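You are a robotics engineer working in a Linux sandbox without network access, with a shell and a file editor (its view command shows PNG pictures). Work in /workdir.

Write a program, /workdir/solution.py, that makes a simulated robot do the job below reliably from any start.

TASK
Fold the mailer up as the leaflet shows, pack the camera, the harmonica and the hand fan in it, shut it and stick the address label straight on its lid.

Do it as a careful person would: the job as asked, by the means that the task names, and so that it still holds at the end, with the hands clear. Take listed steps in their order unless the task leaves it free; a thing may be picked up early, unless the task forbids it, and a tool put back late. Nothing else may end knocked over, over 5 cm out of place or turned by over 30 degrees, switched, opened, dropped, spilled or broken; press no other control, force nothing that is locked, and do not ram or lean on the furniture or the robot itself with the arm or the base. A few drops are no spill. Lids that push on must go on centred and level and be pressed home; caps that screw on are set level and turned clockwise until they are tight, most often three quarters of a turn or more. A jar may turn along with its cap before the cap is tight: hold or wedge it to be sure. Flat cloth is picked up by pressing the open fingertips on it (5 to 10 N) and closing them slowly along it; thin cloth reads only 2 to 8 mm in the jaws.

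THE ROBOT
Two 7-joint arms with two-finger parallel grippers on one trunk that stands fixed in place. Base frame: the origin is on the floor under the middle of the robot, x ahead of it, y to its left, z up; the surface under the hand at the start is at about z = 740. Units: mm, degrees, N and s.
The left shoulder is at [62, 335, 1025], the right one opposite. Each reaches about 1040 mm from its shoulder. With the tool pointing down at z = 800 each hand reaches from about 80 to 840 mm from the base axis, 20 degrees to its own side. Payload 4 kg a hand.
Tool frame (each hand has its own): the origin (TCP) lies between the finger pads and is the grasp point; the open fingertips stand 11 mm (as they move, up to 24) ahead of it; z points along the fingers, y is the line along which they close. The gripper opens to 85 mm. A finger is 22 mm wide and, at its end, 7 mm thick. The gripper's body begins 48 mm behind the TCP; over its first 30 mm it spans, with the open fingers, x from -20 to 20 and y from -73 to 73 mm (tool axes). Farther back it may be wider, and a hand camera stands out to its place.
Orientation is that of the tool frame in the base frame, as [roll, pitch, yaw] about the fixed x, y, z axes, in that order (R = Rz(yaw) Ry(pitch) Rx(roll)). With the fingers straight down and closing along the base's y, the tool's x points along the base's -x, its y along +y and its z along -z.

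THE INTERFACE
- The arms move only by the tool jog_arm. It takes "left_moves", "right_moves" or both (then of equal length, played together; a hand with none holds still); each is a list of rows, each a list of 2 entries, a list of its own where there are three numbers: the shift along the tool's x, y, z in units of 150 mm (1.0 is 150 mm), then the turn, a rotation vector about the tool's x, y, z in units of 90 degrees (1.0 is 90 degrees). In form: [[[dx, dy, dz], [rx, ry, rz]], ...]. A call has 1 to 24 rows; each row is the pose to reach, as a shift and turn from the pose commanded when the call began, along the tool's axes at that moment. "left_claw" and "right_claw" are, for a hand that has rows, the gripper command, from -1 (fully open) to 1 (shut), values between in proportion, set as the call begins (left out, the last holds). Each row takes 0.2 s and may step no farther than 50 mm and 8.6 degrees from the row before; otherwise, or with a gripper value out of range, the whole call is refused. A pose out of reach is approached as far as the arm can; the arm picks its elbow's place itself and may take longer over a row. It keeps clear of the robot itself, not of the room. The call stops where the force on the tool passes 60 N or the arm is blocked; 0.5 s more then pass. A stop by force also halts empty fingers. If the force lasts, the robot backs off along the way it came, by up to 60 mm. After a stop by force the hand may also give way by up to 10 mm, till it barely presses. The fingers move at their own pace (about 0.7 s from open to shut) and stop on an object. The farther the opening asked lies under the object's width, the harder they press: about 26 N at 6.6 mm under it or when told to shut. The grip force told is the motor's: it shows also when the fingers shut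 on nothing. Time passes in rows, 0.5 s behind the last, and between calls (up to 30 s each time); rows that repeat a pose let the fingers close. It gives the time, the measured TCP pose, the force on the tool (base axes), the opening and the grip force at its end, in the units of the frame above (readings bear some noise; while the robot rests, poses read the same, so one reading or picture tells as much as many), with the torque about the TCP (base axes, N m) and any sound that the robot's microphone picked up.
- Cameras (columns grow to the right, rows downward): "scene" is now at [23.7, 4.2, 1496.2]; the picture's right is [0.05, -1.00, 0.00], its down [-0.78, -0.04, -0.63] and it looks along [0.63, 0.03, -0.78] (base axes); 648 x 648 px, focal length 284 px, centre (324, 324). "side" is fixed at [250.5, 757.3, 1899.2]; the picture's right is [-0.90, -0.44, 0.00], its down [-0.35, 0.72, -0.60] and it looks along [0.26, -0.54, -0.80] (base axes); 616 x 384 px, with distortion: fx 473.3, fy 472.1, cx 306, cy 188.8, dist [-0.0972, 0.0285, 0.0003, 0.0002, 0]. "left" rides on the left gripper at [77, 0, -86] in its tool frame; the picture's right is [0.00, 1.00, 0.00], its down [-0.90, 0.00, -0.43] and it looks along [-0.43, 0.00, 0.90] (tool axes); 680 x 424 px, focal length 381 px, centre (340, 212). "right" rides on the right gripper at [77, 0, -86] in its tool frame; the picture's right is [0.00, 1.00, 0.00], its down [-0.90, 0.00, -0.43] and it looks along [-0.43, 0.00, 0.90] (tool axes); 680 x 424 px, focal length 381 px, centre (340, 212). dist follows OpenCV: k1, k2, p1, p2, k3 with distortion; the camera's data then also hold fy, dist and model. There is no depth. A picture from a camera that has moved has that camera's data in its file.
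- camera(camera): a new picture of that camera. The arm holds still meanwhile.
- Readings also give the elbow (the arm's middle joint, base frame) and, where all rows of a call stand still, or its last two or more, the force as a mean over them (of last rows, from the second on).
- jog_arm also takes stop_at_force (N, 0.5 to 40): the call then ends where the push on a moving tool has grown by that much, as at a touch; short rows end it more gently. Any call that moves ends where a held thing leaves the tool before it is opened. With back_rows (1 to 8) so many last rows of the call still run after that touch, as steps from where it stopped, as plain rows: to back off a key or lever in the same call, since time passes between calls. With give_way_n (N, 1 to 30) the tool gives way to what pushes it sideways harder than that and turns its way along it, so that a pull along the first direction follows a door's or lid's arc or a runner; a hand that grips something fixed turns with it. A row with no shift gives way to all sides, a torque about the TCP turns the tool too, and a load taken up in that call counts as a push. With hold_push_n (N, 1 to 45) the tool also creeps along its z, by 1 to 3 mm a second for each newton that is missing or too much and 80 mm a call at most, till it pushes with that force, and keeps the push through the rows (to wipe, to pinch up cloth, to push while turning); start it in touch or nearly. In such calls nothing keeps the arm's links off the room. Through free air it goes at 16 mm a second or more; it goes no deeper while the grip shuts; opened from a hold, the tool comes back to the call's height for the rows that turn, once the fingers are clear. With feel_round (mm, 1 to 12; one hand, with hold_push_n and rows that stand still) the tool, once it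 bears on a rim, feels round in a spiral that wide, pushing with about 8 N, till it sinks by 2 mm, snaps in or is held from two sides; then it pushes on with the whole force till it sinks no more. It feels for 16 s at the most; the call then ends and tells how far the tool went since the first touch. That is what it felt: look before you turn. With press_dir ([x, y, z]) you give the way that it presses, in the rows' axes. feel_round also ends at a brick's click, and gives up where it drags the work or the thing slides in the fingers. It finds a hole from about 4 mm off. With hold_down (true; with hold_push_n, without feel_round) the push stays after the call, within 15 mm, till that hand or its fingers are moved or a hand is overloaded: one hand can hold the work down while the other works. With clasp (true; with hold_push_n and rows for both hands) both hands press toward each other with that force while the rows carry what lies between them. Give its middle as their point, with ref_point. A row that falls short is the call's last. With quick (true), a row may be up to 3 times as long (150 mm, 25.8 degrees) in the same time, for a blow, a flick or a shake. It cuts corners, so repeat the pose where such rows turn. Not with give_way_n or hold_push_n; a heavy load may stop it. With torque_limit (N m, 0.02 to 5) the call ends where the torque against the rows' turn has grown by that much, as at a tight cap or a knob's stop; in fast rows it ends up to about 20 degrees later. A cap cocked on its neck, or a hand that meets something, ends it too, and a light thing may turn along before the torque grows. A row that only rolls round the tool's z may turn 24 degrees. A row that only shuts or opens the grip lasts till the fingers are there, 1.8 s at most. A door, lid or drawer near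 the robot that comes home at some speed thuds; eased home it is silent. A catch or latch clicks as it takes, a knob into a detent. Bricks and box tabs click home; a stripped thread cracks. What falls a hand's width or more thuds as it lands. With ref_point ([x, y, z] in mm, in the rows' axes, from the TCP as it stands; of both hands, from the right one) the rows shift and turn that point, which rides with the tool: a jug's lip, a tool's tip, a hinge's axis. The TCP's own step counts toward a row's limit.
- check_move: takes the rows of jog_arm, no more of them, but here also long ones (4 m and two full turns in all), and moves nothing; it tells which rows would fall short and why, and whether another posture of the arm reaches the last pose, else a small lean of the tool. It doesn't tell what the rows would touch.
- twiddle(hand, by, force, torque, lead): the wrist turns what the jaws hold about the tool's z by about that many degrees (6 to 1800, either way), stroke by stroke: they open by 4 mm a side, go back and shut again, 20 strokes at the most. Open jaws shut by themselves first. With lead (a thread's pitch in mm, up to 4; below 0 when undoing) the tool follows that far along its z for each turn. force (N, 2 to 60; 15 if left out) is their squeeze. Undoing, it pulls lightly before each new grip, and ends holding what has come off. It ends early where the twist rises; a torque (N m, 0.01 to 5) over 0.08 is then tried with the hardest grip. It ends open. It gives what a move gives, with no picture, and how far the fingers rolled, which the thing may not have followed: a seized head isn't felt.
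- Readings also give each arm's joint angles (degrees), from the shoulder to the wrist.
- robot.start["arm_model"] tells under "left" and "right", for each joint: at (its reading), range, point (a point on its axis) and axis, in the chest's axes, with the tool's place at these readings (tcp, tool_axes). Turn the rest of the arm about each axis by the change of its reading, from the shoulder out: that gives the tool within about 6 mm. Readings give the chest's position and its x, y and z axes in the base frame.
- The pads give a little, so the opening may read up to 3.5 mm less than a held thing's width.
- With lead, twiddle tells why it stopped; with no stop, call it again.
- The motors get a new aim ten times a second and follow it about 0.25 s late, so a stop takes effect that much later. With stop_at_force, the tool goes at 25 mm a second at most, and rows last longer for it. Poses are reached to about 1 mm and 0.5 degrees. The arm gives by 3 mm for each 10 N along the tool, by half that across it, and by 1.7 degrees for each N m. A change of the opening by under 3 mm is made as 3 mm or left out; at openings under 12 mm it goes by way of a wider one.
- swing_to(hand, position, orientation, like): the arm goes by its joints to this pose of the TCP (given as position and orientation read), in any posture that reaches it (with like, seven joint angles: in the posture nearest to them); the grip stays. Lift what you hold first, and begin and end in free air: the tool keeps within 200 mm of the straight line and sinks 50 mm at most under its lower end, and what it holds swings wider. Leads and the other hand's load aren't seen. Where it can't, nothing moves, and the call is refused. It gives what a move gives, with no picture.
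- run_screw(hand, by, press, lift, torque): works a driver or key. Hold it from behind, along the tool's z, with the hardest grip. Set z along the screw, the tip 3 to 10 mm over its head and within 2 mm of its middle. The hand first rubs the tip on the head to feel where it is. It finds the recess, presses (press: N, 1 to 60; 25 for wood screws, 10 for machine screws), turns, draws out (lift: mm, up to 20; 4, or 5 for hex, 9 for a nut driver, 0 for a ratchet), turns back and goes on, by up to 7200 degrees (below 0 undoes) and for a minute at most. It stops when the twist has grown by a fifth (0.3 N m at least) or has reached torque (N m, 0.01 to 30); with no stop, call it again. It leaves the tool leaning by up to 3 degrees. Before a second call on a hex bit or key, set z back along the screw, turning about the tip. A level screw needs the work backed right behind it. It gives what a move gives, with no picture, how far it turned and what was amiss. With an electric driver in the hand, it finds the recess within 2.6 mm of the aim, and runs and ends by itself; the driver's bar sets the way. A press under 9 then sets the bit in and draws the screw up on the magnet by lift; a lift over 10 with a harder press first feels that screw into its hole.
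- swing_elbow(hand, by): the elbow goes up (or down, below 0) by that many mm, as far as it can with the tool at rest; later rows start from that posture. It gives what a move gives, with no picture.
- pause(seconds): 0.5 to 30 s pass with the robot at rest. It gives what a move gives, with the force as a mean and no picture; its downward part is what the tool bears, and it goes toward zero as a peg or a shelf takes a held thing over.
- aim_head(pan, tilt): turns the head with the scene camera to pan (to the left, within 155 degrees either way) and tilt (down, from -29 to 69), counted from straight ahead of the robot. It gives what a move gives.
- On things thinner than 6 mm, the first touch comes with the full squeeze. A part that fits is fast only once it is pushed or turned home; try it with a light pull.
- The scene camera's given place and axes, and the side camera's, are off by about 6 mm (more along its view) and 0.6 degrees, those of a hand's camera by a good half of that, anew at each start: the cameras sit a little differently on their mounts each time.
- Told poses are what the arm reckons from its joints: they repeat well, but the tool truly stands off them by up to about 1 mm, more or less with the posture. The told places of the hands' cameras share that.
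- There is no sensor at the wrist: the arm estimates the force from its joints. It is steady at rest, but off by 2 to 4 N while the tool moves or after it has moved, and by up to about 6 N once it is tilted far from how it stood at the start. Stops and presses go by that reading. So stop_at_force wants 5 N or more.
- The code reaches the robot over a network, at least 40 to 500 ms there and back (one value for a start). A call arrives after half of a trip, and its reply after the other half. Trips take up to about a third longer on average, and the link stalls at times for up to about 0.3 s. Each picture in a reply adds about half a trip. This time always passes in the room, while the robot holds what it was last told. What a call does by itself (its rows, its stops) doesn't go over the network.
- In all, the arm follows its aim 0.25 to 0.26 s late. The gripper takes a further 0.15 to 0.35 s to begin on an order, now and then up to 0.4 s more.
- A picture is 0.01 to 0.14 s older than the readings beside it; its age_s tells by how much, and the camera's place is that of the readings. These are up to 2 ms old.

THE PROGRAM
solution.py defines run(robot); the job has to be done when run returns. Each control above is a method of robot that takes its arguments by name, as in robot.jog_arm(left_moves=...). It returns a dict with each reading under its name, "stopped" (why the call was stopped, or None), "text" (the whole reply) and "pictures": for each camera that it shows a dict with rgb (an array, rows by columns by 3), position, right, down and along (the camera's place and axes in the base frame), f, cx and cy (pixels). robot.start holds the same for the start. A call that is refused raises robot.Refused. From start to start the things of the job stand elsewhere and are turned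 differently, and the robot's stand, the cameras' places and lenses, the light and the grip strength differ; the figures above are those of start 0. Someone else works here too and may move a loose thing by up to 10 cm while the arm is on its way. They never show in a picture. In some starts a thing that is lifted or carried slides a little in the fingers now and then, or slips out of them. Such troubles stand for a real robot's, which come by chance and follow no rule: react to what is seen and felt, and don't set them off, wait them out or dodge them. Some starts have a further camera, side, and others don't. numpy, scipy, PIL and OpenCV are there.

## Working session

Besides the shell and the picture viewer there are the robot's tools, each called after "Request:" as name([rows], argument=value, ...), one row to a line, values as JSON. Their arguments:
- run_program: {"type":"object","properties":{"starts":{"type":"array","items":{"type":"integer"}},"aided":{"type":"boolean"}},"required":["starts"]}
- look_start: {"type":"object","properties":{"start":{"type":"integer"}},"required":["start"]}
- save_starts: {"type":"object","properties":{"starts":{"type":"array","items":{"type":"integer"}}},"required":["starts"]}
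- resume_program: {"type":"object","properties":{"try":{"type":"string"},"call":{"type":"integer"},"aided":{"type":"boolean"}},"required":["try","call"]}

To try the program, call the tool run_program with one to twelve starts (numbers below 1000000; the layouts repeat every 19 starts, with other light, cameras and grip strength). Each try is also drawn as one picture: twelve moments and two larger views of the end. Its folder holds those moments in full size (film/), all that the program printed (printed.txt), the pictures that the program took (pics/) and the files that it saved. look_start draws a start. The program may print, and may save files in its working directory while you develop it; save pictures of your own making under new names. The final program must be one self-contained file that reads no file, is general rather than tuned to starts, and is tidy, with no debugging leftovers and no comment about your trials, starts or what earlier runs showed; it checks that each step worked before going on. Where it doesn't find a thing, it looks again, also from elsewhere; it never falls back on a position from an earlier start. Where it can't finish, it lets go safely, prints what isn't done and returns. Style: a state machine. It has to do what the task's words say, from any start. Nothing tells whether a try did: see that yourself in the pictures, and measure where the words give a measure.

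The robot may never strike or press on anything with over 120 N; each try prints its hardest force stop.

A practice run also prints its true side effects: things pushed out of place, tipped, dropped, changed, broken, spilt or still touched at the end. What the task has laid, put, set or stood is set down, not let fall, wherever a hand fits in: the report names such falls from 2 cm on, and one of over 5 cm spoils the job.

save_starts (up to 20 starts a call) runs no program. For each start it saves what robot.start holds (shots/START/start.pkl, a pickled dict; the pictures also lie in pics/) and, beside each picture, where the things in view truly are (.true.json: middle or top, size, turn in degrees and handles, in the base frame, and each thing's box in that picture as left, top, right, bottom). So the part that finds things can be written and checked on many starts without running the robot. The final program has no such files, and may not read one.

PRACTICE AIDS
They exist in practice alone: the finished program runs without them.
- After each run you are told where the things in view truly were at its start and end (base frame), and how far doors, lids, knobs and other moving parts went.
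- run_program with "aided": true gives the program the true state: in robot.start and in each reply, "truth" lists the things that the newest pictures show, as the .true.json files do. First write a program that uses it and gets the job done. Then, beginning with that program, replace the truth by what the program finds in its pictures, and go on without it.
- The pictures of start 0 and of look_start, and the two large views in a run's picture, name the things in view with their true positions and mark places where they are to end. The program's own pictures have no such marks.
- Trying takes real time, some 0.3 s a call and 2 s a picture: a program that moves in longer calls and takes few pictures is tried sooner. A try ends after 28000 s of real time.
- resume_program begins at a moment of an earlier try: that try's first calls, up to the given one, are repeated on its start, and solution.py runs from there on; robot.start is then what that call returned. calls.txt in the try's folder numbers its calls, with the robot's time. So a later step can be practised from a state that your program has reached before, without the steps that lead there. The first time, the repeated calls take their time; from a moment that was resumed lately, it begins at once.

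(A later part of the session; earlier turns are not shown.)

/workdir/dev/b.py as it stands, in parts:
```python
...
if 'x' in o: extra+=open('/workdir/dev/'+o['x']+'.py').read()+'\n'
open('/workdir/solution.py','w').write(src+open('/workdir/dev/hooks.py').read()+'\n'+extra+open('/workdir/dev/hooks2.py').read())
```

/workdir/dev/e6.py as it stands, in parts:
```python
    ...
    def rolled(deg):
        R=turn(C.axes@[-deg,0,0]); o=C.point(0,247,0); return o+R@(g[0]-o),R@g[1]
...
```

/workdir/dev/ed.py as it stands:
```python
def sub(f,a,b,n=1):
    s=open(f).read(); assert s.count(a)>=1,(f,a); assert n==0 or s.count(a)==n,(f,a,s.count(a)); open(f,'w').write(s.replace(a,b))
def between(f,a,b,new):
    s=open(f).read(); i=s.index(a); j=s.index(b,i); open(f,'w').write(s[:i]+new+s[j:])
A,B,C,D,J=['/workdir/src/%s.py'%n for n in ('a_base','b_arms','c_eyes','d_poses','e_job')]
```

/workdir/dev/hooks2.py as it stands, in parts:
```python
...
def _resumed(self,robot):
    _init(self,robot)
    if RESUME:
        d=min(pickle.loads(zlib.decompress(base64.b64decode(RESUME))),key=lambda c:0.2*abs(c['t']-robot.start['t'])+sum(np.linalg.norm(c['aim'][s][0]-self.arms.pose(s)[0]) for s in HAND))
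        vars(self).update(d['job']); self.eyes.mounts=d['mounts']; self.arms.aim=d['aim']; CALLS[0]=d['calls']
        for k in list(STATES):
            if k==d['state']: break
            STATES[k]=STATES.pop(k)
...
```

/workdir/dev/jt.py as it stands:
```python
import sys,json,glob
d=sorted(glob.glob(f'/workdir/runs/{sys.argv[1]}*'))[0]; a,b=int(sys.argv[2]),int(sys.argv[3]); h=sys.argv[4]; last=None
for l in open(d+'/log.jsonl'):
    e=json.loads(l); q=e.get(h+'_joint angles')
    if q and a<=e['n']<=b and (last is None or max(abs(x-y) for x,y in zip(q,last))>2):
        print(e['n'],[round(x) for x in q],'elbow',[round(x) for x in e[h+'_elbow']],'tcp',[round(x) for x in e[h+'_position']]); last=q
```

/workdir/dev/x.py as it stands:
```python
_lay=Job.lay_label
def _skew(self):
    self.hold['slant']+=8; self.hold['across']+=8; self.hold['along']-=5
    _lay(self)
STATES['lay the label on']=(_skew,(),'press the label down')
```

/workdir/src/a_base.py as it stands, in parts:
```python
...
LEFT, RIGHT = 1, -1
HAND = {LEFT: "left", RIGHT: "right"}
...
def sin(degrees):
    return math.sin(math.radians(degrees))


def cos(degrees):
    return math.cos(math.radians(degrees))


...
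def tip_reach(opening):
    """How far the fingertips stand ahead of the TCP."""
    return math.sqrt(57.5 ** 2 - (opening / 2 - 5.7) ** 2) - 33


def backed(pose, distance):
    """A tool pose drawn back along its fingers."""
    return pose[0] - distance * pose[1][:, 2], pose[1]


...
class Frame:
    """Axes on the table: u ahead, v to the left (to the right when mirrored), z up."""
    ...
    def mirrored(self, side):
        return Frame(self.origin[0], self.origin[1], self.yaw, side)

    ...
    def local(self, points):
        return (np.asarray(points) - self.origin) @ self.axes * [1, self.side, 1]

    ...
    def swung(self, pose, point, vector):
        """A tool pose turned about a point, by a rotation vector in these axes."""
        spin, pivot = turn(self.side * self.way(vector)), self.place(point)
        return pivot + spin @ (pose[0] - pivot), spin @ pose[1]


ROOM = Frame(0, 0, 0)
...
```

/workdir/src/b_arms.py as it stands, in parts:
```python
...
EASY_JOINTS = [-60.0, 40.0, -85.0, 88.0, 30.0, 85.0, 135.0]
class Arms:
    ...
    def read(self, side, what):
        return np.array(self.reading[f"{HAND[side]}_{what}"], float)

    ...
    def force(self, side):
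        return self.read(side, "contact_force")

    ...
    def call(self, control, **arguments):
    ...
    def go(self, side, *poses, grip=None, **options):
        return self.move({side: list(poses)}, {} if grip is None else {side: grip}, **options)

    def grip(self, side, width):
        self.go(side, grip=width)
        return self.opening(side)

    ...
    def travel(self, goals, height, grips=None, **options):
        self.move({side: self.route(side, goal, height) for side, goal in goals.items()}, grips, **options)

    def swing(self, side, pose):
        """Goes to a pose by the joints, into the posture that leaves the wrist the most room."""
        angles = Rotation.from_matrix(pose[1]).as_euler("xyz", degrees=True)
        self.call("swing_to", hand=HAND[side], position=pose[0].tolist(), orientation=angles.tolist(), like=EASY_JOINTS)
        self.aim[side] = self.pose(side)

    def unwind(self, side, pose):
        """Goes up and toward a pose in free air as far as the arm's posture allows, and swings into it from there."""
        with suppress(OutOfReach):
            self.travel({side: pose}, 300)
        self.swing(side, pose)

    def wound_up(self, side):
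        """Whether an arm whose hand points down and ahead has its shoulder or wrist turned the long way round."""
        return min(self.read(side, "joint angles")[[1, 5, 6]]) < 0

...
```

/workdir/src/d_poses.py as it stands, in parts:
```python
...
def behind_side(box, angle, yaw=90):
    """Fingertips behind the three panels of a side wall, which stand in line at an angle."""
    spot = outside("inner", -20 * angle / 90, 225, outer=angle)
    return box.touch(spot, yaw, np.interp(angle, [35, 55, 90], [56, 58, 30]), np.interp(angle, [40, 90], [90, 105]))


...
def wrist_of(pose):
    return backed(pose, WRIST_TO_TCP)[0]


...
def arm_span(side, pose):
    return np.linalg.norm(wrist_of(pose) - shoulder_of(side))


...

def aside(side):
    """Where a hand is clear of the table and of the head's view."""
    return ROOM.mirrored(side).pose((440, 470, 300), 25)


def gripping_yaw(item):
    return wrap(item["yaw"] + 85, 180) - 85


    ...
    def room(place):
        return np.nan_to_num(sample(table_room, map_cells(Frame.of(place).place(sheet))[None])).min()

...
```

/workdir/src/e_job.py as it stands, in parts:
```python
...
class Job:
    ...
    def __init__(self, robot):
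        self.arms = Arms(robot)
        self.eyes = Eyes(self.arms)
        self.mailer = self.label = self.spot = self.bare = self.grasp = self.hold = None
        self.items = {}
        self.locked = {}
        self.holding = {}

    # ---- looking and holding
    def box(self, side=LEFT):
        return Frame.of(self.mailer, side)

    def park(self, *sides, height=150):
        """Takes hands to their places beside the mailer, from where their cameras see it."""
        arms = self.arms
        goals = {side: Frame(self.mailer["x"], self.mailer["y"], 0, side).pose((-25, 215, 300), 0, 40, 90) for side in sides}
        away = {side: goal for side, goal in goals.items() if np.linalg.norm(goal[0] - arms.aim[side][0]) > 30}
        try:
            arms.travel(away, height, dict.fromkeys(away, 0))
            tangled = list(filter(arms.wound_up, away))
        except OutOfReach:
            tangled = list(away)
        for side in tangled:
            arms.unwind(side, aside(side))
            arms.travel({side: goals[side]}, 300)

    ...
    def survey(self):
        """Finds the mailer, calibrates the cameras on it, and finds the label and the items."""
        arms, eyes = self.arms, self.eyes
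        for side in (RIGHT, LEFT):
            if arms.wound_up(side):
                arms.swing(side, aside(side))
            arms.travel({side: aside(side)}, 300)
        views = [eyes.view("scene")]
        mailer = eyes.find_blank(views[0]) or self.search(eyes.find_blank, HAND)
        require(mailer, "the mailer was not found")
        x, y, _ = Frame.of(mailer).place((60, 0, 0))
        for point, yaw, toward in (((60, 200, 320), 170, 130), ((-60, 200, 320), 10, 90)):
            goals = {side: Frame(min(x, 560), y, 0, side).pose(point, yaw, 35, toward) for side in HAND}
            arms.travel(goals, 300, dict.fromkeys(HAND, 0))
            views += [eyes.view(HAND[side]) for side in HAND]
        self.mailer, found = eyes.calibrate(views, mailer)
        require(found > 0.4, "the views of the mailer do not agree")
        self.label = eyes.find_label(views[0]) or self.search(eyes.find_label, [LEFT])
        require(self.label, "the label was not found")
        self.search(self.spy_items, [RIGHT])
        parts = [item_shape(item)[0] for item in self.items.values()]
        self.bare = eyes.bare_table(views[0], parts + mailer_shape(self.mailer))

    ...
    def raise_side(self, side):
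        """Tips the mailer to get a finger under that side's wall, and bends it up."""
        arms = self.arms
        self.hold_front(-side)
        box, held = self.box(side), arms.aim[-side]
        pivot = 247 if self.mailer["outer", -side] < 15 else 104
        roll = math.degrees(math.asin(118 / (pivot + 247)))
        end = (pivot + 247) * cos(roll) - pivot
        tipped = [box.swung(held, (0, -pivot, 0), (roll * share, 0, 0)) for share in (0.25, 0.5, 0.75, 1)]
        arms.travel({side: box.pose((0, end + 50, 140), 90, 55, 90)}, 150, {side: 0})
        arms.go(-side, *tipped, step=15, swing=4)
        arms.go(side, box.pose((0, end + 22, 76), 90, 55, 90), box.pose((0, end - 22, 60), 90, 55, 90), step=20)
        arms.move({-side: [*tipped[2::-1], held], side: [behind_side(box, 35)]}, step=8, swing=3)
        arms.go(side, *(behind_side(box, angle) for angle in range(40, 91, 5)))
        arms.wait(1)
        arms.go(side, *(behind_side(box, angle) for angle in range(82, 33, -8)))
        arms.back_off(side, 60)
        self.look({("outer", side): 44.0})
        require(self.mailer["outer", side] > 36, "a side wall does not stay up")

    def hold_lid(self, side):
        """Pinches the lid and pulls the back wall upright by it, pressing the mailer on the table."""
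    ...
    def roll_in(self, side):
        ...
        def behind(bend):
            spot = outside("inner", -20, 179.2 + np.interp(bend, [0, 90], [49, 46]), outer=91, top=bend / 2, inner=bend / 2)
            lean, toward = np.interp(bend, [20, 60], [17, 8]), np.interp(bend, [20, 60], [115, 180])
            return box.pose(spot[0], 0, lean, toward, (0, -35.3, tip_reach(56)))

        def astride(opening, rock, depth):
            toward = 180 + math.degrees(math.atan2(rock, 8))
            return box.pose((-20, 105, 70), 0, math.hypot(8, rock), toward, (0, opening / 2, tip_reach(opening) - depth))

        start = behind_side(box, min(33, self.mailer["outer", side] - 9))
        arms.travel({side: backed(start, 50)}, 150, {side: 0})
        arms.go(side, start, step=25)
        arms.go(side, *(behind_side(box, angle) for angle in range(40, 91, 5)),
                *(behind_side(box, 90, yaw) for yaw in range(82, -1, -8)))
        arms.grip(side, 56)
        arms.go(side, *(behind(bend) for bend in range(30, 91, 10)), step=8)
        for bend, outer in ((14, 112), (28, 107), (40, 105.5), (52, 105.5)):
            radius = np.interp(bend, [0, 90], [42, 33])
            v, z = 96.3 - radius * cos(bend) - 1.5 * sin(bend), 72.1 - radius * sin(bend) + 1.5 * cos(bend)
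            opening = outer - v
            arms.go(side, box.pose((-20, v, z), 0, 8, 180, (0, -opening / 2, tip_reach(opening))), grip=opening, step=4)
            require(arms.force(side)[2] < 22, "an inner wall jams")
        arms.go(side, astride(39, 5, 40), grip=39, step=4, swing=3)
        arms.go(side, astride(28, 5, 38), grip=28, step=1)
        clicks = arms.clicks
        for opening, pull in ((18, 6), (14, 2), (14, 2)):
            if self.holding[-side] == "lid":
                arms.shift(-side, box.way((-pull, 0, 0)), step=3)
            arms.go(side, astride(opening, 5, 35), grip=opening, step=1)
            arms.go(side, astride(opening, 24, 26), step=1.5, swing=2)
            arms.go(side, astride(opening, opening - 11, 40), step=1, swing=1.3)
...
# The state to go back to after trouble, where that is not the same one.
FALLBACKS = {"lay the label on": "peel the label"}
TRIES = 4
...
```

```bash
cd /workdir; python3 - <<'EOF'
exec(open('/workdir/dev/ed.py').read())
between(B,'    def swing(self, side, pose):','    def wound_up','''    def unwind(self, side):
        """Takes a hand aside and swings its arm, where it can, into the posture that leaves the wrist the most room."""
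        with suppress(OutOfReach):
            self.travel({side: aside(side)}, 300)
        for position, axes in (aside(side, lean) for lean in (0, 30, 55)):
            angles = Rotation.from_matrix(axes).as_euler("xyz", degrees=True).tolist()
            with suppress(Trouble):
                self.call("swing_to", hand=HAND[side], position=position.tolist(), orientation=angles, like=EASY_JOINTS)
                break
        self.aim[side] = self.pose(side)
        self.travel({side: aside(side)}, 300)

''')
between(D,'def aside(side):','def gripping_yaw','')
sub(B,'''135.0]

''','''135.0]


def aside(side, lean=0):
    """Where a hand is clear of the table and of the head's view; the more it leans, the farther ahead."""
    return ROOM.mirrored(side).pose((440 + 5.5 * lean, 470, 300 + lean), 25, lean, 180)

''')
sub(J,"arms.unwind(side, aside(side))","arms.unwind(side)",2)
sub(J,"arms.swing(side, aside(side))","arms.unwind(side)")
sub(J,'''        """Tips the mailer to get a finger under that side's wall, and bends it up."""
        arms = self.arms
''','''        """Tips the mailer to get a finger under that side's wall, and bends it up."""
        arms = self.arms
        if self.mailer["outer", side] > 28:
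            return
''')
sub(J,'''        arms = self.arms
        if self.mailer["inner", -side] < 70:
            self.hold_lid(-side)
''','''        arms = self.arms
        if ("inner", side) in self.locked:
            return
        if ("inner", -side) not in self.locked:
            self.hold_lid(-side)
''')
between(J,"        start = behind_side(box, min(33","        arms.go(side, astride(39, 5, 40)",'''        def spanning(bend, outer):
            """The pose and the opening with one finger on the inner wall's face and one outside, so far from the middle."""
            radius = np.interp(bend, [0, 90], [42, 33])
            v, z = 96.3 - radius * cos(bend) - 1.5 * sin(bend), 72.1 - radius * sin(bend) + 1.5 * cos(bend)
            return box.pose((-20, v, z), 0, 8, 180, (0, (v - outer) / 2, tip_reach(outer - v))), outer - v

        angle = min(33, self.mailer["outer", side] - 9)
        if self.mailer["top", side] + self.mailer["inner", side] < 55:
            arms.travel({side: backed(behind_side(box, angle), 50)}, 150, {side: 0})
            arms.go(side, behind_side(box, angle), step=25)
            arms.go(side, *(behind_side(box, angle) for angle in range(40, 91, 5)),
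                    *(behind_side(box, 90, yaw) for yaw in range(82, -1, -8)))
            arms.grip(side, 56)
            arms.go(side, *(behind(bend) for bend in range(30, 91, 10)), step=8)
        else:
            pose, opening = spanning(14, 112)
            way = [box.swung(pose, (0, 103.2, 0), (angle - 90, 0, 0)) for angle in np.linspace(angle + 4, 90, 9)]
            arms.travel({side: backed(way[0], 60)}, 150, {side: opening})
            arms.go(side, *way, step=10)
        for pose, opening in map(spanning, (14, 28, 40, 52), (112, 107, 105.5, 105.5)):
            arms.go(side, pose, grip=opening, step=4)
            require(arms.force(side)[2] < 22, "an inner wall jams")
''')
sub(J,'FALLBACKS = {"lay the label on": "peel the label"}','''FALLBACKS = {"lock the left wall": "raise the left wall", "lock the right wall": "raise the right wall",
             "lay the label on": "peel the label"}''')
open('/workdir/dev/x.py','w').write('''
_req=require; _n=Counter()
def require(c,m):
    if m=="an inner wall jams":
        _n[m]+=1
        if _n[m] in (3,10): c=False
    _req(c,m)
''')
EOF
python3 dev/b.py 086_start17,083_start3,086_start7,086_start10 "lock the left" x=x "stop=press the walls home"
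```

```text
resume 086_start17 call 161 lock the left wall
resume 083_start3 call 161 lock the left wall
resume 086_start7 call 150 lock the left wall
resume 086_start10 call 159 lock the left wall
```

Request:
resume_program(try="086_start17", call=161, aided=true)

```text
start 17: the program ran to its end; ended at 759 s after 203 calls; force stops 0; side effects: return box front is still touched; picture: runs/093_start17/film.png
truly, at the start (base frame, mm): mailer middle [553.0, 98.0, 741.0], turned -121.0 degrees; camera middle [383.0, -189.0, 750.0], turned 70.0 degrees; mailer inside top [557.0, 96.0, 743.0], turned -121.0 degrees; harmonica middle [440.0, -339.0, 749.0], turned 68.0 degrees; hand fan middle [601.0, -383.0, 748.0], turned -161.0 degrees; address label middle [618.0, 420.0, 815.0], turned -71.0 degrees; mailer front wall middle [469.0, 148.0, 741.0], turned to 0.0 degrees (shut 90.0, open 0.0); mailer left front ear middle [536.0, 258.0, 741.0], turned to -0.0 degrees (shut 90.0, open 0.0); mailer left outer wall middle [624.0, 216.0, 741.0], turned to 0.0 degrees (shut 90.0, open 0.0); mailer left wall top middle [643.0, 249.0, 741.0], turned to 0.0 degrees (shut 90.0, open 0.0); mailer right inner wall middle [444.0, -85.0, 741.0], turned to 0.0 degrees (shut 90.0, open 0.0); mailer left inner wall middle [663.0, 281.0, 741.0], turned to 0.0 degrees (shut 90.0, open 0.0); mailer right front ear middle [404.0, 37.0, 741.0], turned to -0.0 degrees (shut 90.0, open 0.0); mailer back wall middle [638.0, 47.0, 741.0], turned to -0.0 degrees (shut 90.0, open 0.0); mailer right wall top middle [463.0, -53.0, 741.0], turned to 0.0 degrees (shut 90.0, open 0.0); mailer left back ear middle [703.0, 159.0, 741.0], turned to 0.0 degrees (shut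 90.0, open 0.0)
truly, at the end (base frame, mm): mailer middle [414.0, -3.0, 742.0], turned -93.0 degrees; camera middle [397.0, -463.0, 750.0], turned 70.0 degrees; mailer inside top [418.0, -3.0, 744.0], turned -93.0 degrees; harmonica middle [440.0, -339.0, 749.0], turned 68.0 degrees; hand fan middle [601.0, -383.0, 748.0], turned -161.0 degrees; address label middle [618.0, 420.0, 815.0], turned -71.0 degrees; mailer left front ear middle [385.0, 100.0, 775.0], turned to 89.6 degrees (shut 90.0, open 0.0); mailer front wall middle [350.0, 1.0, 776.0], turned to 90.0 degrees (shut 90.0, open 0.0); mailer left wall top middle [420.0, 98.0, 811.0], turned to 81.0 degrees (shut 90.0, open 0.0); mailer left inner wall middle [420.0, 94.0, 778.0], turned to 98.3 degrees (shut 90.0, open 0.0); mailer left outer wall middle [420.0, 101.0, 776.0], turned to 89.7 degrees (shut 90.0, open 0.0); mailer left back ear middle [455.0, 95.0, 775.0], turned to 89.6 degrees (shut 90.0, open 0.0); mailer back wall middle [478.0, -6.0, 777.0], turned to 89.2 degrees (shut 90.0, open 0.0); mailer right front ear middle [373.0, -100.0, 776.0], turned to 89.6 degrees (shut 90.0, open 0.0); mailer left lid wing middle [500.0, 111.0, 872.0], turned to 0.7 degrees (shut 90.0, open 0.0); mailer lid middle [493.0, -7.0, 872.0], turned to -12.6 degrees (shut 90.0, open 0.0)
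truly, parts that move: mailer front wall turns from 90 (shut) to 0 (open) degrees: 0 at the start, 0 to 91 on the way, 90 at the end; mailer left front ear turns from 90 (shut) to 0 (open) degrees: -0 at the start, -0 to 96.1 on the way, 89.6 at the end; mailer left outer wall turns from 90 (shut) to 0 (open) degrees: 0 at the start, 0 to 90.4 on the way, 89.7 at the end; mailer left wall top turns from 90 (shut) to 0 (open) degrees: 0 at the start, 0 to 98.5 on the way, 81 at the end; mailer right inner wall turns from 90 (shut) to 0 (open) degrees: 0 at the start, -35 to 108.2 on the way, 98.8 at the end; mailer left inner wall turns from 90 (shut) to 0 (open) degrees: 0 at the start, 0 to 108.7 on the way, 98.3 at the end; mailer right front ear turns from 90 (shut) to 0 (open) degrees: -0 at the start, -0 to 93.9 on the way, 89.6 at the end; mailer back wall turns from 90 (shut) to 0 (open) degrees: -0 at the start, -0 to 89.9 on the way, 89.2 at the end
  #364 [415 -3 -3.0] err 1 0 0 lid=-12 RfE=86(90) RbE=67 Rwing=6 Ltop=90(81) Linner=90(98)
press the walls home #364 t758
FAILS ['lock the left wall: an inner wall jams', 'lock the left wall: an inner wall is not locked', 'lock the left wall: an inner wall jams']
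```

```bash
cd /workdir; cut -c1-220 runs/093_start17/out.txt; python3 dev/lg.py 093 195 250 back,Louter,Ltop,Linner,LbE,Router | cut -c1-170
```

```text
lock the left wall #161 t347
  #176 [455 6 2.5] err 1 -0 1 RfE=90(94) LbE=70 RbE=68(82) Rwing=6(1) Louter=39 Router=40(35) Rtop=-2(1) Rinner=-2(1)
  TROUBLE #184 an inner wall jams
  #198 [448 2 1.8] err 1 -1 -0 back=73 flap=-6(-0) LfE=58 LbE=32(73) RbE=66(69) Rwing=5 Louter=101(50) Router=36 Ltop=-4(54) Rtop=5(1) Linner=-4(11) Rinner=-5(1)
raise the left wall #198 t418
raise the right wall #198 t418
lock the left wall #198 t418
  #216 [445 2 1.3] err 1 0 0 back=85 lid=-1(-4) flap=-4(-0) LfE=57 RfE=87(94) LbE=32 RbE=66(78) Rwing=4(1) Louter=101 Router=31(25) Rinner=-7(1)
  #244 [441 2 1.6] err 1 -1 -0 back=87(90) lid=-1(-6) LfE=57 RfE=87(94) LbE=32 RbE=66(83) Rwing=4 Louter=40 Router=28(23) Ltop=7 Linner=46 Rinner=-8(1)
  TROUBLE #244 an inner wall is not locked
  #258 [430 -2 -0.9] err 1 -1 0 back=73 LfE=57 RfE=87(94) LbE=71 RbE=66 Rwing=5 Louter=42 Router=35 Ltop=3(45) Linner=50(8) Rinner=-7(1)
raise the left wall #258 t536
raise the right wall #258 t536
lock the left wall #258 t536
  #275 [427 -1 -1.5] err 1 -0 -0 back=85 LfE=57 RfE=87(94) LbE=71 RbE=66(73) Louter=43 Router=30(23) Linner=50 Rinner=-9(1)
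  TROUBLE #283 an inner wall jams
  #297 [422 -4 -3.2] err 0 -1 -0 back=73 LfE=57(87) LbE=70 RbE=67 Rwing=6 Louter=42 Router=35 Ltop=8(53) Rtop=6(1) Linner=57(10) Rinner=-10(1)
raise the left wall #297 t614
raise the right wall #297 t614
lock the left wall #297 t614
  #315 [417 -4 -3.6] err 0 -1 -1 back=85 LfE=57 RfE=87(94) LbE=71 RbE=67(71) Rwing=4(1) Louter=41 Router=27(18) Ltop=9 Linner=57 Rinner=-13(1)
  #334 [414 -3 -3.3] err 0 -0 -0 back=86 lid=-2(-6) LfE=57 RfE=87(94) LbE=71 RbE=67(72) Rwing=4 Router=22(12) Rinner=-15(1)
lock the right wall #334 t694
  #344 [414 -3 -3.1] err 0 -1 -0 lid=-13 RfE=87(94) RbE=67 Rwing=5 Router=22 Ltop=90(81) Linner=90(98) Rinner=-14
  #364 [415 -3 -3.0] err 1 0 0 lid=-12 RfE=86(90) RbE=67 Rwing=6 Ltop=90(81) Linner=90(98)
press the walls home #364 t758
195 jog L(-16 217 299) w0.0 f(0 -0 2) R(-34 -214 300) w0.0 f(3 -4 -3) M(-8 -2 1 -1) Linner=11 Ltop=54 LbE=73 Louter=50 
199 jog L(-67 57 78) w40.0 f(1 -0 0) R(-23 -211 300) w0.0 f(1 -3 -3) M(-1 1 1 0) Linner=11 Ltop=54 Louter=50 LbE=73 back=72 
200 jog L(-65 58 41) w40.0 f(-0 0 1) M(-1 1 1 0) Louter=50 Linner=11 Ltop=54 LbE=73 back=72 
201 jog L(-65 57 40) w3.0 f(-0 0 1) M(0 1 2 0) Louter=50 Linner=11 Ltop=54 LbE=72 back=71 
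202 jog L(-63 56 39) w3.0 f(1 0 -0) M(1 0 2 0) Louter=50 Linner=11 Ltop=54 LbE=71 back=69 
203 jog R(126 -115 198) w60.3 f(1 -3 -3) M(0 0 2 0) Louter=50 Linner=11 Ltop=54 LbE=71 back=68 
204 jog R(117 -73 171) w60.3 f(3 -3 -2) M(0 0 2 0) Louter=50 Linner=11 Ltop=54 LbE=71 
205 jog R(116 -69 168) w3.0 f(3 -3 -2) M(1 0 2 0) Louter=47 Linner=11 Ltop=54 LbE=72 back=73 
206 jog L(-66 57 40) w3.3 f(-3 1 1) R(75 -71 176) w3.3 f(5 -2 -2) M(-3 0 2 -1) Louter=45 Linner=11 Ltop=54 LbE=83 back=86 
207 jog R(76 -70 174) w3.3 f(6 -5 4) M(-3 0 1 -1) Louter=45 Linner=11 Ltop=54 LbE=84 back=87 
208 jog R(76 -70 174) w3.3 f(6 -5 8) M(-3 0 1 -1) Louter=45 Linner=11 Ltop=54 LbE=84 back=87 
209 jog R(76 -70 174) w3.3 f(6 -6 12) M(-3 0 1 -1) Louter=45 Linner=11 Ltop=54 LbE=84 back=87 
210 jog R(77 -70 174) w3.3 f(5 -7 16) M(-3 0 1 -1) Louter=45 Linner=11 Ltop=54 LbE=84 back=87 
211 jog R(77 -70 174) w3.3 f(5 -6 20) M(-3 0 2 -1) Louter=45 Linner=11 Ltop=54 LbE=84 back=87 
212 jog L(-64 57 42) w44.8 f(-1 -0 0) M(-3 0 2 -1) Louter=45 Linner=11 Ltop=54 LbE=84 back=87 
213 jog L(-64 75 110) w44.8 f(-0 1 -0) M(-3 0 2 -1) Linner=11 Ltop=54 Louter=45 LbE=84 
214 jog L(-19 217 298) w0.0 f(0 -1 0) M(-4 0 2 -1) back=87 Router=25 
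217 jog L(-7 256 84) w0.0 f(1 0 1) M(-1 -0 2 -0) Ltop=54 Linner=11 Louter=45 back=87 LbE=84 
218 jog L(-7 214 55) w0.0 f(1 -1 -0) M(-1 -0 2 -0) Ltop=54 Linner=11 Louter=45 LbE=84 
219 jog L(-20 113 122) w0.0 f(2 0 -0) M(-1 -0 2 -0) Linner=11 Ltop=56 Louter=44 LbE=84 
220 jog L(-20 115 125) w56.2 f(1 -0 0) M(-1 -0 2 -0) Linner=9 Ltop=47 LbE=81 Louter=34 
221 jog L(-20 88 74) w56.2 f(1 1 -0) M(-1 1 2 -0) Linner=9 LbE=81 Louter=36 Ltop=47 
222 jog L(-20 86 61) w56.2 f(1 -2 -1) M(-1 1 2 -0) Linner=9 LbE=81 Louter=36 Ltop=47 
223 jog L(-20 86 53) w46.2 f(1 -2 -1) M(-1 1 2 -0) LbE=81 Louter=36 Linner=9 Ltop=47 
224 jog L(-20 88 47) w39.2 f(1 -1 -1) M(-2 1 2 -0) Louter=36 LbE=82 Linner=9 Ltop=47 
225 jog L(-20 91 42) w33.3 f(2 -1 -1) M(-2 1 2 -0) Louter=36 LbE=82 Linner=9 Ltop=47 
226 jog L(-14 91 26) w39.2 f(0 -2 -1) M(-2 1 2 -0) Louter=37 LbE=82 Ltop=47 Linner=9 back=87 
227 jog L(-14 96 29) w28.5 f(-0 -0 -1) M(-2 1 2 -0) Louter=37 LbE=82 Ltop=47 Linner=9 
228 jog R(76 -69 174) w3.3 f(8 -4 19) M(-2 1 1 -0) Louter=37 LbE=83 Ltop=47 Linner=9 
229 jog L(-15 101 33) w18.5 f(1 -1 -2) M(-2 1 1 -0) Louter=37 LbE=83 Ltop=47 Linner=9 
230 jog L(-16 109 41) w18.5 f(2 2 -1) M(-2 1 1 -0) Louter=37 LbE=83 Linner=9 Ltop=47 
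231 jog L(-14 103 28) w18.5 f(1 -0 -0) M(-2 1 1 -0) Louter=37 LbE=83 Ltop=47 Linner=9 
232 jog M(-2 1 1 -0) Louter=37 LbE=84 Ltop=47 Linner=9 
233 jog L(-15 103 33) w14.4 f(2 -1 -2) M(-2 1 1 -0) Louter=37 LbE=84 Ltop=46 Linner=9 
234 jog L(-17 110 42) w14.4 f(-1 -2 -0) M(-3 1 1 -0) Louter=37 LbE=84 Linner=9 Ltop=46 
235 jog L(-14 102 28) w14.4 f(1 -2 0) M(-3 1 1 -0) Louter=35 LbE=84 Ltop=46 Linner=9 
236 jog R(73 -69 174) w3.3 f(7 -0 20) M(-3 1 1 -0) Louter=35 LbE=84 Ltop=46 Linner=9 
237 jog L(-15 103 33) w14.4 f(0 0 -1) M(-3 1 1 -0) Louter=35 LbE=84 Ltop=46 Linner=9 
238 jog L(-16 110 42) w14.4 f(-1 -1 -0) M(-4 1 2 1) Louter=35 LbE=85 Ltop=46 Linner=9 
239 jog L(-15 102 28) w14.4 f(-0 1 1) R(71 -69 174) w3.3 f(6 -2 19) M(-4 1 1 1) Louter=35 LbE=85 Ltop=45 Linner=9 
240 jog L(-15 102 30) w40.3 f(0 1 1) M(-4 1 2 1) Louter=35 LbE=85 Ltop=45 Linner=8 
241 jog L(-24 98 99) w40.3 f(2 1 1) M(-4 1 1 1) Linner=8 Ltop=45 LbE=85 Louter=36 
242 jog L(-21 216 299) w0.0 f(1 1 1) M(-4 1 1 1) back=90 Router=23 
245 jog L(-15 261 353) w0.0 f(0 0 1) M(-1 1 2 0) back=90 Router=24 
246 jog R(74 -70 174) w32.9 f(1 -3 -2) M(-10 -0 1 0) back=79 Router=32 
247 jog R(75 -128 203) w32.9 f(0 -3 -1) M(-12 -3 1 -3) Router=32 back=73 
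248 jog R(78 -128 214) w32.9 f(2 -3 -3) M(-12 -3 1 -3) Router=32 back=73 
249 jog L(12 468 301) w0.0 f(-2 -1 0) M(-12 -3 1 -3) Router=32 back=73 
250 swi M(-12 -3 1 -3) Router=32 back=73 
```

```bash
cd /workdir; python3 - <<'EOF'
exec(open('/workdir/dev/ed.py').read())
sub(J,'''        self.locked = {}
''','''        self.locked = {}
        self.rolled = set()
''')
sub(J,'''        if self.mailer["outer", side] > 28:
''','''        if side in self.rolled or self.mailer["outer", side] > 28:
''')
between(J,'        angle = min(33, self.mailer["outer", side] - 9)','        for pose, opening in map(spanning','''        if side in self.rolled:
            pose, opening = spanning(14, 112)
            way = [box.swung(pose, (0, 103.2, 0), (angle - 90, 0, 0)) for angle in range(34, 91, 7)]
            arms.travel({side: backed(way[0], 60)}, 150, {side: opening})
            arms.go(side, *way, step=10)
        else:
            start = behind_side(box, np.clip(self.mailer["outer", side] - 9, 10, 33))
            arms.travel({side: backed(start, 50)}, 150, {side: 0})
            arms.go(side, start, step=25)
            arms.go(side, *(behind_side(box, angle) for angle in range(40, 91, 5)),
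                    *(behind_side(box, 90, yaw) for yaw in range(82, -1, -8)))
            arms.grip(side, 56)
            arms.go(side, *(behind(bend) for bend in range(30, 91, 10)), step=8)
            self.rolled.add(side)
        self.mailer.update({("outer", side): 50.0, ("top", side): 50.0, ("inner", side): 30.0})
''')
sub('/workdir/dev/hooks2.py',"vars(self).update(d['job'])","vars(self).update(d['job'])")
EOF
python3 dev/b.py 086_start17,083_start3,086_start7,086_start10 "lock the left" x=x "stop=press the walls home"
```

```text
resume 086_start17 call 161 lock the left wall
resume 083_start3 call 161 lock the left wall
resume 086_start7 call 150 lock the left wall
resume 086_start10 call 159 lock the left wall
```

Request:
resume_program(try="083_start3", call=161, aided=true)

```text
start 3: the program ran to its end; ended at 641 s after 143 calls; force stops 0; side effects: none; picture: runs/094_start3/film.png
truly, at the start (base frame, mm): mailer middle [524.0, -70.0, 741.0], turned -113.0 degrees; camera middle [361.0, -322.0, 750.0], turned 7.0 degrees; mailer inside top [528.0, -72.0, 743.0], turned -113.0 degrees; harmonica middle [659.0, -388.0, 749.0], turned 107.0 degrees; hand fan middle [545.0, -408.0, 748.0], turned -126.0 degrees; address label middle [560.0, 243.0, 815.0], turned -72.0 degrees; mailer right inner wall middle [440.0, -266.0, 741.0], turned to 0.0 degrees (shut 90.0, open 0.0); mailer right back ear middle [562.0, -227.0, 741.0], turned to 0.0 degrees (shut 90.0, open 0.0); mailer right lid wing middle [657.0, -257.0, 741.0], turned to 0.0 degrees (shut 90.0, open 0.0); mailer right wall top middle [454.0, -232.0, 741.0], turned to 0.0 degrees (shut 90.0, open 0.0); mailer left outer wall middle [579.0, 56.0, 741.0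], turned to 0.0 degrees (shut 90.0, open 0.0); mailer left wall top middle [594.0, 91.0, 741.0], turned to 0.0 degrees (shut 90.0, open 0.0); mailer left front ear middle [486.0, 86.0, 741.0], turned to -0.0 degrees (shut 90.0, open 0.0); mailer right outer wall middle [469.0, -197.0, 741.0], turned to 0.0 degrees (shut 90.0, open 0.0); mailer front wall middle [434.0, -32.0, 741.0], turned to 0.0 degrees (shut 90.0, open 0.0); mailer left back ear middle [664.0, 9.0, 741.0], turned to 0.0 degrees (shut 90.0, open 0.0)
truly, at the end (base frame, mm): mailer middle [347.0, -60.0, 741.0], turned -90.0 degrees; camera middle [360.0, -384.0, 750.0], turned 7.0 degrees; mailer inside top [351.0, -60.0, 743.0], turned -90.0 degrees; harmonica middle [659.0, -388.0, 749.0], turned 107.0 degrees; hand fan middle [545.0, -408.0, 748.0], turned -126.0 degrees; address label middle [560.0, 243.0, 815.0], turned -72.0 degrees; mailer right lid wing middle [448.0, -178.0, 868.0], turned to 5.4 degrees (shut 90.0, open 0.0); mailer left inner wall middle [348.0, 84.0, 828.0], turned to 10.2 degrees (shut 90.0, open 0.0); mailer left lid wing middle [451.0, 58.0, 868.0], turned to 0.8 degrees (shut 90.0, open 0.0); mailer right inner wall middle [346.0, -264.0, 785.0], turned to 1.0 degrees (shut 90.0, open 0.0); mailer left wall top middle [348.0, 94.0, 792.0], turned to 52.9 degrees (shut 90.0, open 0.0); mailer tuck flap middle [479.0, -60.0, 956.0], turned to -0.4 degrees (shut 90.0, open 0.0); mailer right wall top middle [346.0, -230.0, 770.0], turned to 0.9 degrees (shut 90.0, open 0.0); mailer right back ear middle [395.0, -169.0, 781.0], turned to 70.7 degrees (shut 90.0, open 0.0); mailer left back ear middle [396.0, 49.0, 781.0], turned to 71.2 degrees (shut 90.0, open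 0.0); mailer left outer wall middle [348.0, 69.0, 765.0], turned to 42.9 degrees (shut 90.0, open 0.0)
truly, parts that move: mailer right inner wall turns from 90 (shut) to 0 (open) degrees: 0 at the start, 0 to 1.3 on the way, 1 at the end; mailer right back ear turns from 90 (shut) to 0 (open) degrees: 0 at the start, 0 to 84.4 on the way, 70.7 at the end; mailer right lid wing turns from 90 (shut) to 0 (open) degrees: 0 at the start, 0 to 7.8 on the way, 5.4 at the end; mailer right wall top turns from 90 (shut) to 0 (open) degrees: 0 at the start, 0 to 1.2 on the way, 0.9 at the end; mailer left outer wall turns from 90 (shut) to 0 (open) degrees: 0 at the start, 0 to 90.3 on the way, 42.9 at the end; mailer left wall top turns from 90 (shut) to 0 (open) degrees: 0 at the start, 0 to 98.4 on the way, 52.9 at the end; mailer left front ear turns from 90 (shut) to 0 (open) degrees: -0 at the start, -0 to 94.6 on the way, 92 at the end; mailer right outer wall turns from 90 (shut) to 0 (open) degrees: 0 at the start, 0 to 42.7 on the way, 22.9 at the end
  #304 [347 -59 -0.3] err 0 1 -0 back=74 LbE=69 RbE=66(71) Rwing=5 Louter=43 Router=26 Ltop=45(53) Rtop=5(1) Linner=18(10) Rinner=-9(1)
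Stopped because a hand could not reach its pose. Not done: lock the left wall, lock the right wall, press the walls home, pack the
FAILS ['lock the left wall: an inner wall jams', 'lock the left wall: a hand could not reach its pose', 'lock the left wall: a hand could not reach its pose', 'lock the left wall: a hand could not reach its pose']
```

```bash
cd /workdir; cut -c1-200 runs/094_start3/out.txt; python3 dev/lg.py 094 212 228 back,Louter,Ltop,Linner | cut -c1-270; python3 dev/jt.py 094 212 226 left
```

```text
lock the left wall #161 t363
  #178 [387 -43 7.6] err 0 1 -0 RfE=90(95) LbE=71 RbE=67(84) Rwing=6(1) Louter=40 Router=41(36)
  TROUBLE #186 an inner wall jams
  #200 [379 -48 6.9] err -1 0 -0 front=96 back=74 RfE=90(95) LbE=71 RbE=61 Rwing=5 Louter=50 Router=37 Ltop=37(53) Rtop=5(1) Linner=28(10) Rinner=-4(1)
raise the left wall #200 t448
raise the right wall #200 t448
lock the left wall #200 t448
  #218 [377 -48 6.8] err 1 0 -0 lid=-7 RfE=90(95) LbE=71 RbE=61(84) Louter=45 Router=36 Ltop=37 Linner=29 Rinner=-5(1)
  TROUBLE #222 a hand could not reach its pose
  #236 [367 -52 4.7] err 0 0 -0 back=74 RfE=90(95) LbE=69 RbE=62(71) Rwing=5 Louter=45 Router=35 Ltop=39(53) Rtop=6(1) Linner=25(10) Rinner=-6(1)
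raise the left wall #236 t515
raise the right wall #236 t515
lock the left wall #236 t515
  #252 [363 -54 4.3] err 0 0 0 RfE=90(95) LbE=70 RbE=62(75) Louter=43 Router=31(22) Ltop=40 Rtop=5(1) Linner=25 Rinner=-7(1)
  TROUBLE #256 a hand could not reach its pose
  #270 [357 -57 2.2] err 0 1 0 back=74 RfE=91(95) LbE=69 RbE=64(71) Rwing=5 Louter=43 Router=34 Ltop=43(53) Rtop=6(1) Linner=21(10) Rinner=-8(1)
raise the left wall #270 t577
raise the right wall #270 t577
lock the left wall #270 t577
  #286 [356 -57 1.6] err -0 0 -0 lid=-4 RfE=91(95) LbE=69 RbE=64(72) Louter=43 Router=33(12) Ltop=44 Rtop=6(1) Linner=21 Rinner=-8(1)
  TROUBLE #290 a hand could not reach its pose
  #304 [347 -59 -0.3] err 0 1 -0 back=74 LbE=69 RbE=66(71) Rwing=5 Louter=43 Router=26 Ltop=45(53) Rtop=5(1) Linner=18(10) Rinner=-9(1)
Stopped because a hand could not reach its pose. Not done: lock the left wall, lock the right wall, press the walls home, pack the camera, pack the harmonica, pack the hand fan, fold the right wing, f
212 jog R(74 -69 175) w3.2 f(3 0 17) M(-2 -0 2 -1) Louter=45 Linner=10 Ltop=53 back=89 
213 jog R(75 -69 175) w3.2 f(3 -0 21) M(-2 -0 2 -1) Louter=45 Linner=10 Ltop=53 back=89 
214 jog L(-62 55 43) w44.8 f(-1 0 1) M(-2 -0 2 0) Louter=45 Linner=10 Ltop=53 back=89 
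215 jog L(-63 73 111) w44.8 f(1 -1 0) M(-2 -0 2 0) Linner=10 Ltop=53 Louter=45 
216 jog L(2 217 300) w0.0 f(1 -1 -3) M(-3 0 2 0) back=89 
219 jog L(-21 199 168) w55.2 f(-0 -3 -0) M(-1 -0 2 0) Linner=10 Ltop=53 back=89 Louter=45  left hand out of reach, approached as far as the arm can: row 5 (row 5: joint 4 at its end (1 is at the shoulder); short by 32.0 mm and 4.0 degrees)
220 jog L(-20 199 164) w55.2 f(0 -2 1) M(-1 -0 2 0) Linner=10 Ltop=53 Louter=45 back=89  left hand out of reach, approached as far as the arm can: row 1 (row 1: joint 4 at its end (1 is at the shoulder); short by 39.0 mm and 2.0 degrees)
221 jog L(-20 199 161) w55.2 f(2 -1 -1) M(-1 -0 2 0) Linner=10 Ltop=53 Louter=45 back=89  left hand out of reach, approached as far as the arm can: row 1 (row 1: joint 4 at its end (1 is at the shoulder); short by 37.0 mm and 2.0 degrees)
222 jog L(-19 199 156) w55.2 f(-1 -1 -2) M(-1 -0 2 0) Linner=10 Ltop=53 Louter=45 back=89  left hand out of reach, approached as far as the arm can: row 1 (row 1: joint 4 at its end (1 is at the shoulder); short by 35.0 mm and 2.0 degrees)
223 jog L(-25 255 198) w55.2 f(1 -1 0) M(-1 -0 2 0) back=89 Linner=10 
224 jog R(77 -69 175) w32.8 f(-1 2 -0) M(-9 -0 1 0) back=78 Linner=10 
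225 jog R(80 -127 206) w32.8 f(-0 4 0) M(-10 -3 1 -2) Linner=10 Ltop=53 
226 jog R(82 -126 214) w32.8 f(-0 3 -1) M(-10 -3 1 -2) Linner=10 Ltop=53 
227 jog L(126 506 304) w55.2 f(0 -3 1) M(-10 -3 1 -2) back=72 
228 swi L(125 507 304) w55.2 f(1 -0 1) M(-10 -3 1 -2) back=72 
212 [30, 32, -20, 124, 6, 13, 31] elbow [255, 223, 1382] tcp [307, 5, 804]
215 [22, 22, -27, 123, 2, 25, 34] elbow [204, 277, 1416] tcp [308, 23, 872]
216 [-68, 51, -110, 114, 19, 58, 136] elbow [166, 634, 1297] tcp [355, 183, 1058]
219 [-69, 62, -88, 145, 61, 14, 111] elbow [179, 679, 1229] tcp [328, 163, 920]
220 [-69, 64, -88, 145, 66, 14, 106] elbow [184, 683, 1218] tcp [329, 163, 916]
222 [-68, 67, -87, 145, 72, 16, 102] elbow [191, 691, 1198] tcp [330, 164, 908]
223 [-81, 78, -108, 140, 50, 40, 118] elbow [111, 736, 1122] tcp [318, 218, 950]
```

```bash
cd /workdir; python3 - <<'EOF'
exec(open('/workdir/dev/ed.py').read())
sub(J,'''            way = [box.swung(pose, (0, 103.2, 0), (angle - 90, 0, 0)) for angle in range(34, 91, 7)]
''','''            way = [box.swung(box.swung(pose, (-20, 0, 60), (0, tilt / 3, 0)), (0, 103.2, 0), (-tilt, 0, 0))
                   for tilt in range(56, -1, -7)]
''')
EOF
python3 dev/b.py 086_start17,083_start3,086_start7,086_start10 "lock the left" x=x "stop=press the walls home"; python3 - <<'EOF'
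MOCK=1
for f in ('a_base','b_arms','c_eyes','d_poses'): exec(open(f'/workdir/src/{f}.py').read())
box=Frame(377,-48,7)
pose=box.pose((-20,56,64),0,8,180,(0,-28,tip_reach(56)))
for tilt in (56,28,0):
    p=box.swung(box.swung(pose, (-20, 0, 60), (0, tilt / 3, 0)), (0, 103.2, 0), (-tilt, 0, 0)); print(box.local(wrist_of(p)).round(),arm_span(LEFT,p),arm_span(LEFT,backed(p,60)))
EOF
```

```text
resume 086_start17 call 161 lock the left wall
resume 083_start3 call 161 lock the left wall
resume 086_start7 call 150 lock the left wall
resume 086_start10 call 159 lock the left wall
[ 42. 414. 233.] 312.69332799628734 322.9686334143636
[-12. 271. 356.] 302.56017712839696 308.37341535076644
[-66.  84. 390.] 403.790872189967 419.30552530642933
```

Request:
resume_program(try="083_start3", call=161, aided=true)

```text
start 3: the program ran to its end; ended at 636 s after 129 calls; force stops 0; side effects: return box front is still touched; picture: runs/095_start3/film.png
truly, at the start (base frame, mm): mailer middle [524.0, -70.0, 741.0], turned -113.0 degrees; camera middle [361.0, -322.0, 750.0], turned 7.0 degrees; mailer inside top [528.0, -72.0, 743.0], turned -113.0 degrees; harmonica middle [659.0, -388.0, 749.0], turned 107.0 degrees; hand fan middle [545.0, -408.0, 748.0], turned -126.0 degrees; address label middle [560.0, 243.0, 815.0], turned -72.0 degrees; mailer right inner wall middle [440.0, -266.0, 741.0], turned to 0.0 degrees (shut 90.0, open 0.0); mailer right back ear middle [562.0, -227.0, 741.0], turned to 0.0 degrees (shut 90.0, open 0.0); mailer right lid wing middle [657.0, -257.0, 741.0], turned to 0.0 degrees (shut 90.0, open 0.0); mailer right wall top middle [454.0, -232.0, 741.0], turned to 0.0 degrees (shut 90.0, open 0.0); mailer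 left outer wall middle [579.0, 56.0, 741.0], turned to 0.0 degrees (shut 90.0, open 0.0); mailer left wall top middle [594.0, 91.0, 741.0], turned to 0.0 degrees (shut 90.0, open 0.0); mailer left front ear middle [486.0, 86.0, 741.0], turned to -0.0 degrees (shut 90.0, open 0.0); mailer right outer wall middle [469.0, -197.0, 741.0], turned to 0.0 degrees (shut 90.0, open 0.0); mailer front wall middle [434.0, -32.0, 741.0], turned to 0.0 degrees (shut 90.0, open 0.0); mailer left back ear middle [664.0, 9.0, 741.0], turned to 0.0 degrees (shut 90.0, open 0.0)
truly, at the end (base frame, mm): mailer middle [366.0, -44.0, 742.0], turned -84.0 degrees; camera middle [360.0, -384.0, 750.0], turned 7.0 degrees; mailer inside top [370.0, -43.0, 744.0], turned -84.0 degrees; harmonica middle [659.0, -388.0, 749.0], turned 107.0 degrees; hand fan middle [545.0, -408.0, 748.0], turned -126.0 degrees; address label middle [560.0, 243.0, 815.0], turned -72.0 degrees; mailer left front ear middle [319.0, 52.0, 775.0], turned to 89.6 degrees (shut 90.0, open 0.0); mailer front wall middle [302.0, -51.0, 776.0], turned to 90.0 degrees (shut 90.0, open 0.0); mailer left wall top middle [354.0, 56.0, 811.0], turned to 81.1 degrees (shut 90.0, open 0.0); mailer left inner wall middle [355.0, 52.0, 778.0], turned to 98.2 degrees (shut 90.0, open 0.0); mailer left outer wall middle [354.0, 59.0, 776.0], turned to 89.7 degrees (shut 90.0, open 0.0); mailer left back ear middle [390.0, 60.0, 775.0], turned to 89.6 degrees (shut 90.0, open 0.0); mailer back wall middle [430.0, -36.0, 777.0], turned to 89.2 degrees (shut 90.0, open 0.0); mailer right front ear middle [342.0, -147.0, 776.0], turned to 89.6 degrees (shut 90.0, open 0.0); mailer left lid wing middle [431.0, 83.0, 872.0], turned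 to 0.8 degrees (shut 90.0, open 0.0); mailer lid middle [445.0, -34.0, 872.0], turned to -12.9 degrees (shut 90.0, open 0.0)
truly, parts that move: mailer right inner wall turns from 90 (shut) to 0 (open) degrees: 0 at the start, 0 to 105.1 on the way, 98.6 at the end; mailer right back ear turns from 90 (shut) to 0 (open) degrees: 0 at the start, 0 to 90 on the way, 89.6 at the end; mailer right lid wing turns from 90 (shut) to 0 (open) degrees: 0 at the start, 0 to 7.8 on the way, 5.3 at the end; mailer right wall top turns from 90 (shut) to 0 (open) degrees: 0 at the start, 0 to 99.3 on the way, 80.8 at the end; mailer left outer wall turns from 90 (shut) to 0 (open) degrees: 0 at the start, 0 to 90.3 on the way, 89.7 at the end; mailer left wall top turns from 90 (shut) to 0 (open) degrees: 0 at the start, 0 to 99.2 on the way, 81.1 at the end; mailer left front ear turns from 90 (shut) to 0 (open) degrees: -0 at the start, -0 to 94.6 on the way, 89.6 at the end; mailer right outer wall turns from 90 (shut) to 0 (open) degrees: 0 at the start, 0 to 90.4 on the way, 89.7 at the end
  #290 [365 -42 6.6] err -1 2 1 lid=-13 RbE=61 Rwing=6 Ltop=90(81) Linner=90(98)
press the walls home #290 t635
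FAILS ['lock the left wall: an inner wall jams', 'lock the right wall: an inner wall jams']
```

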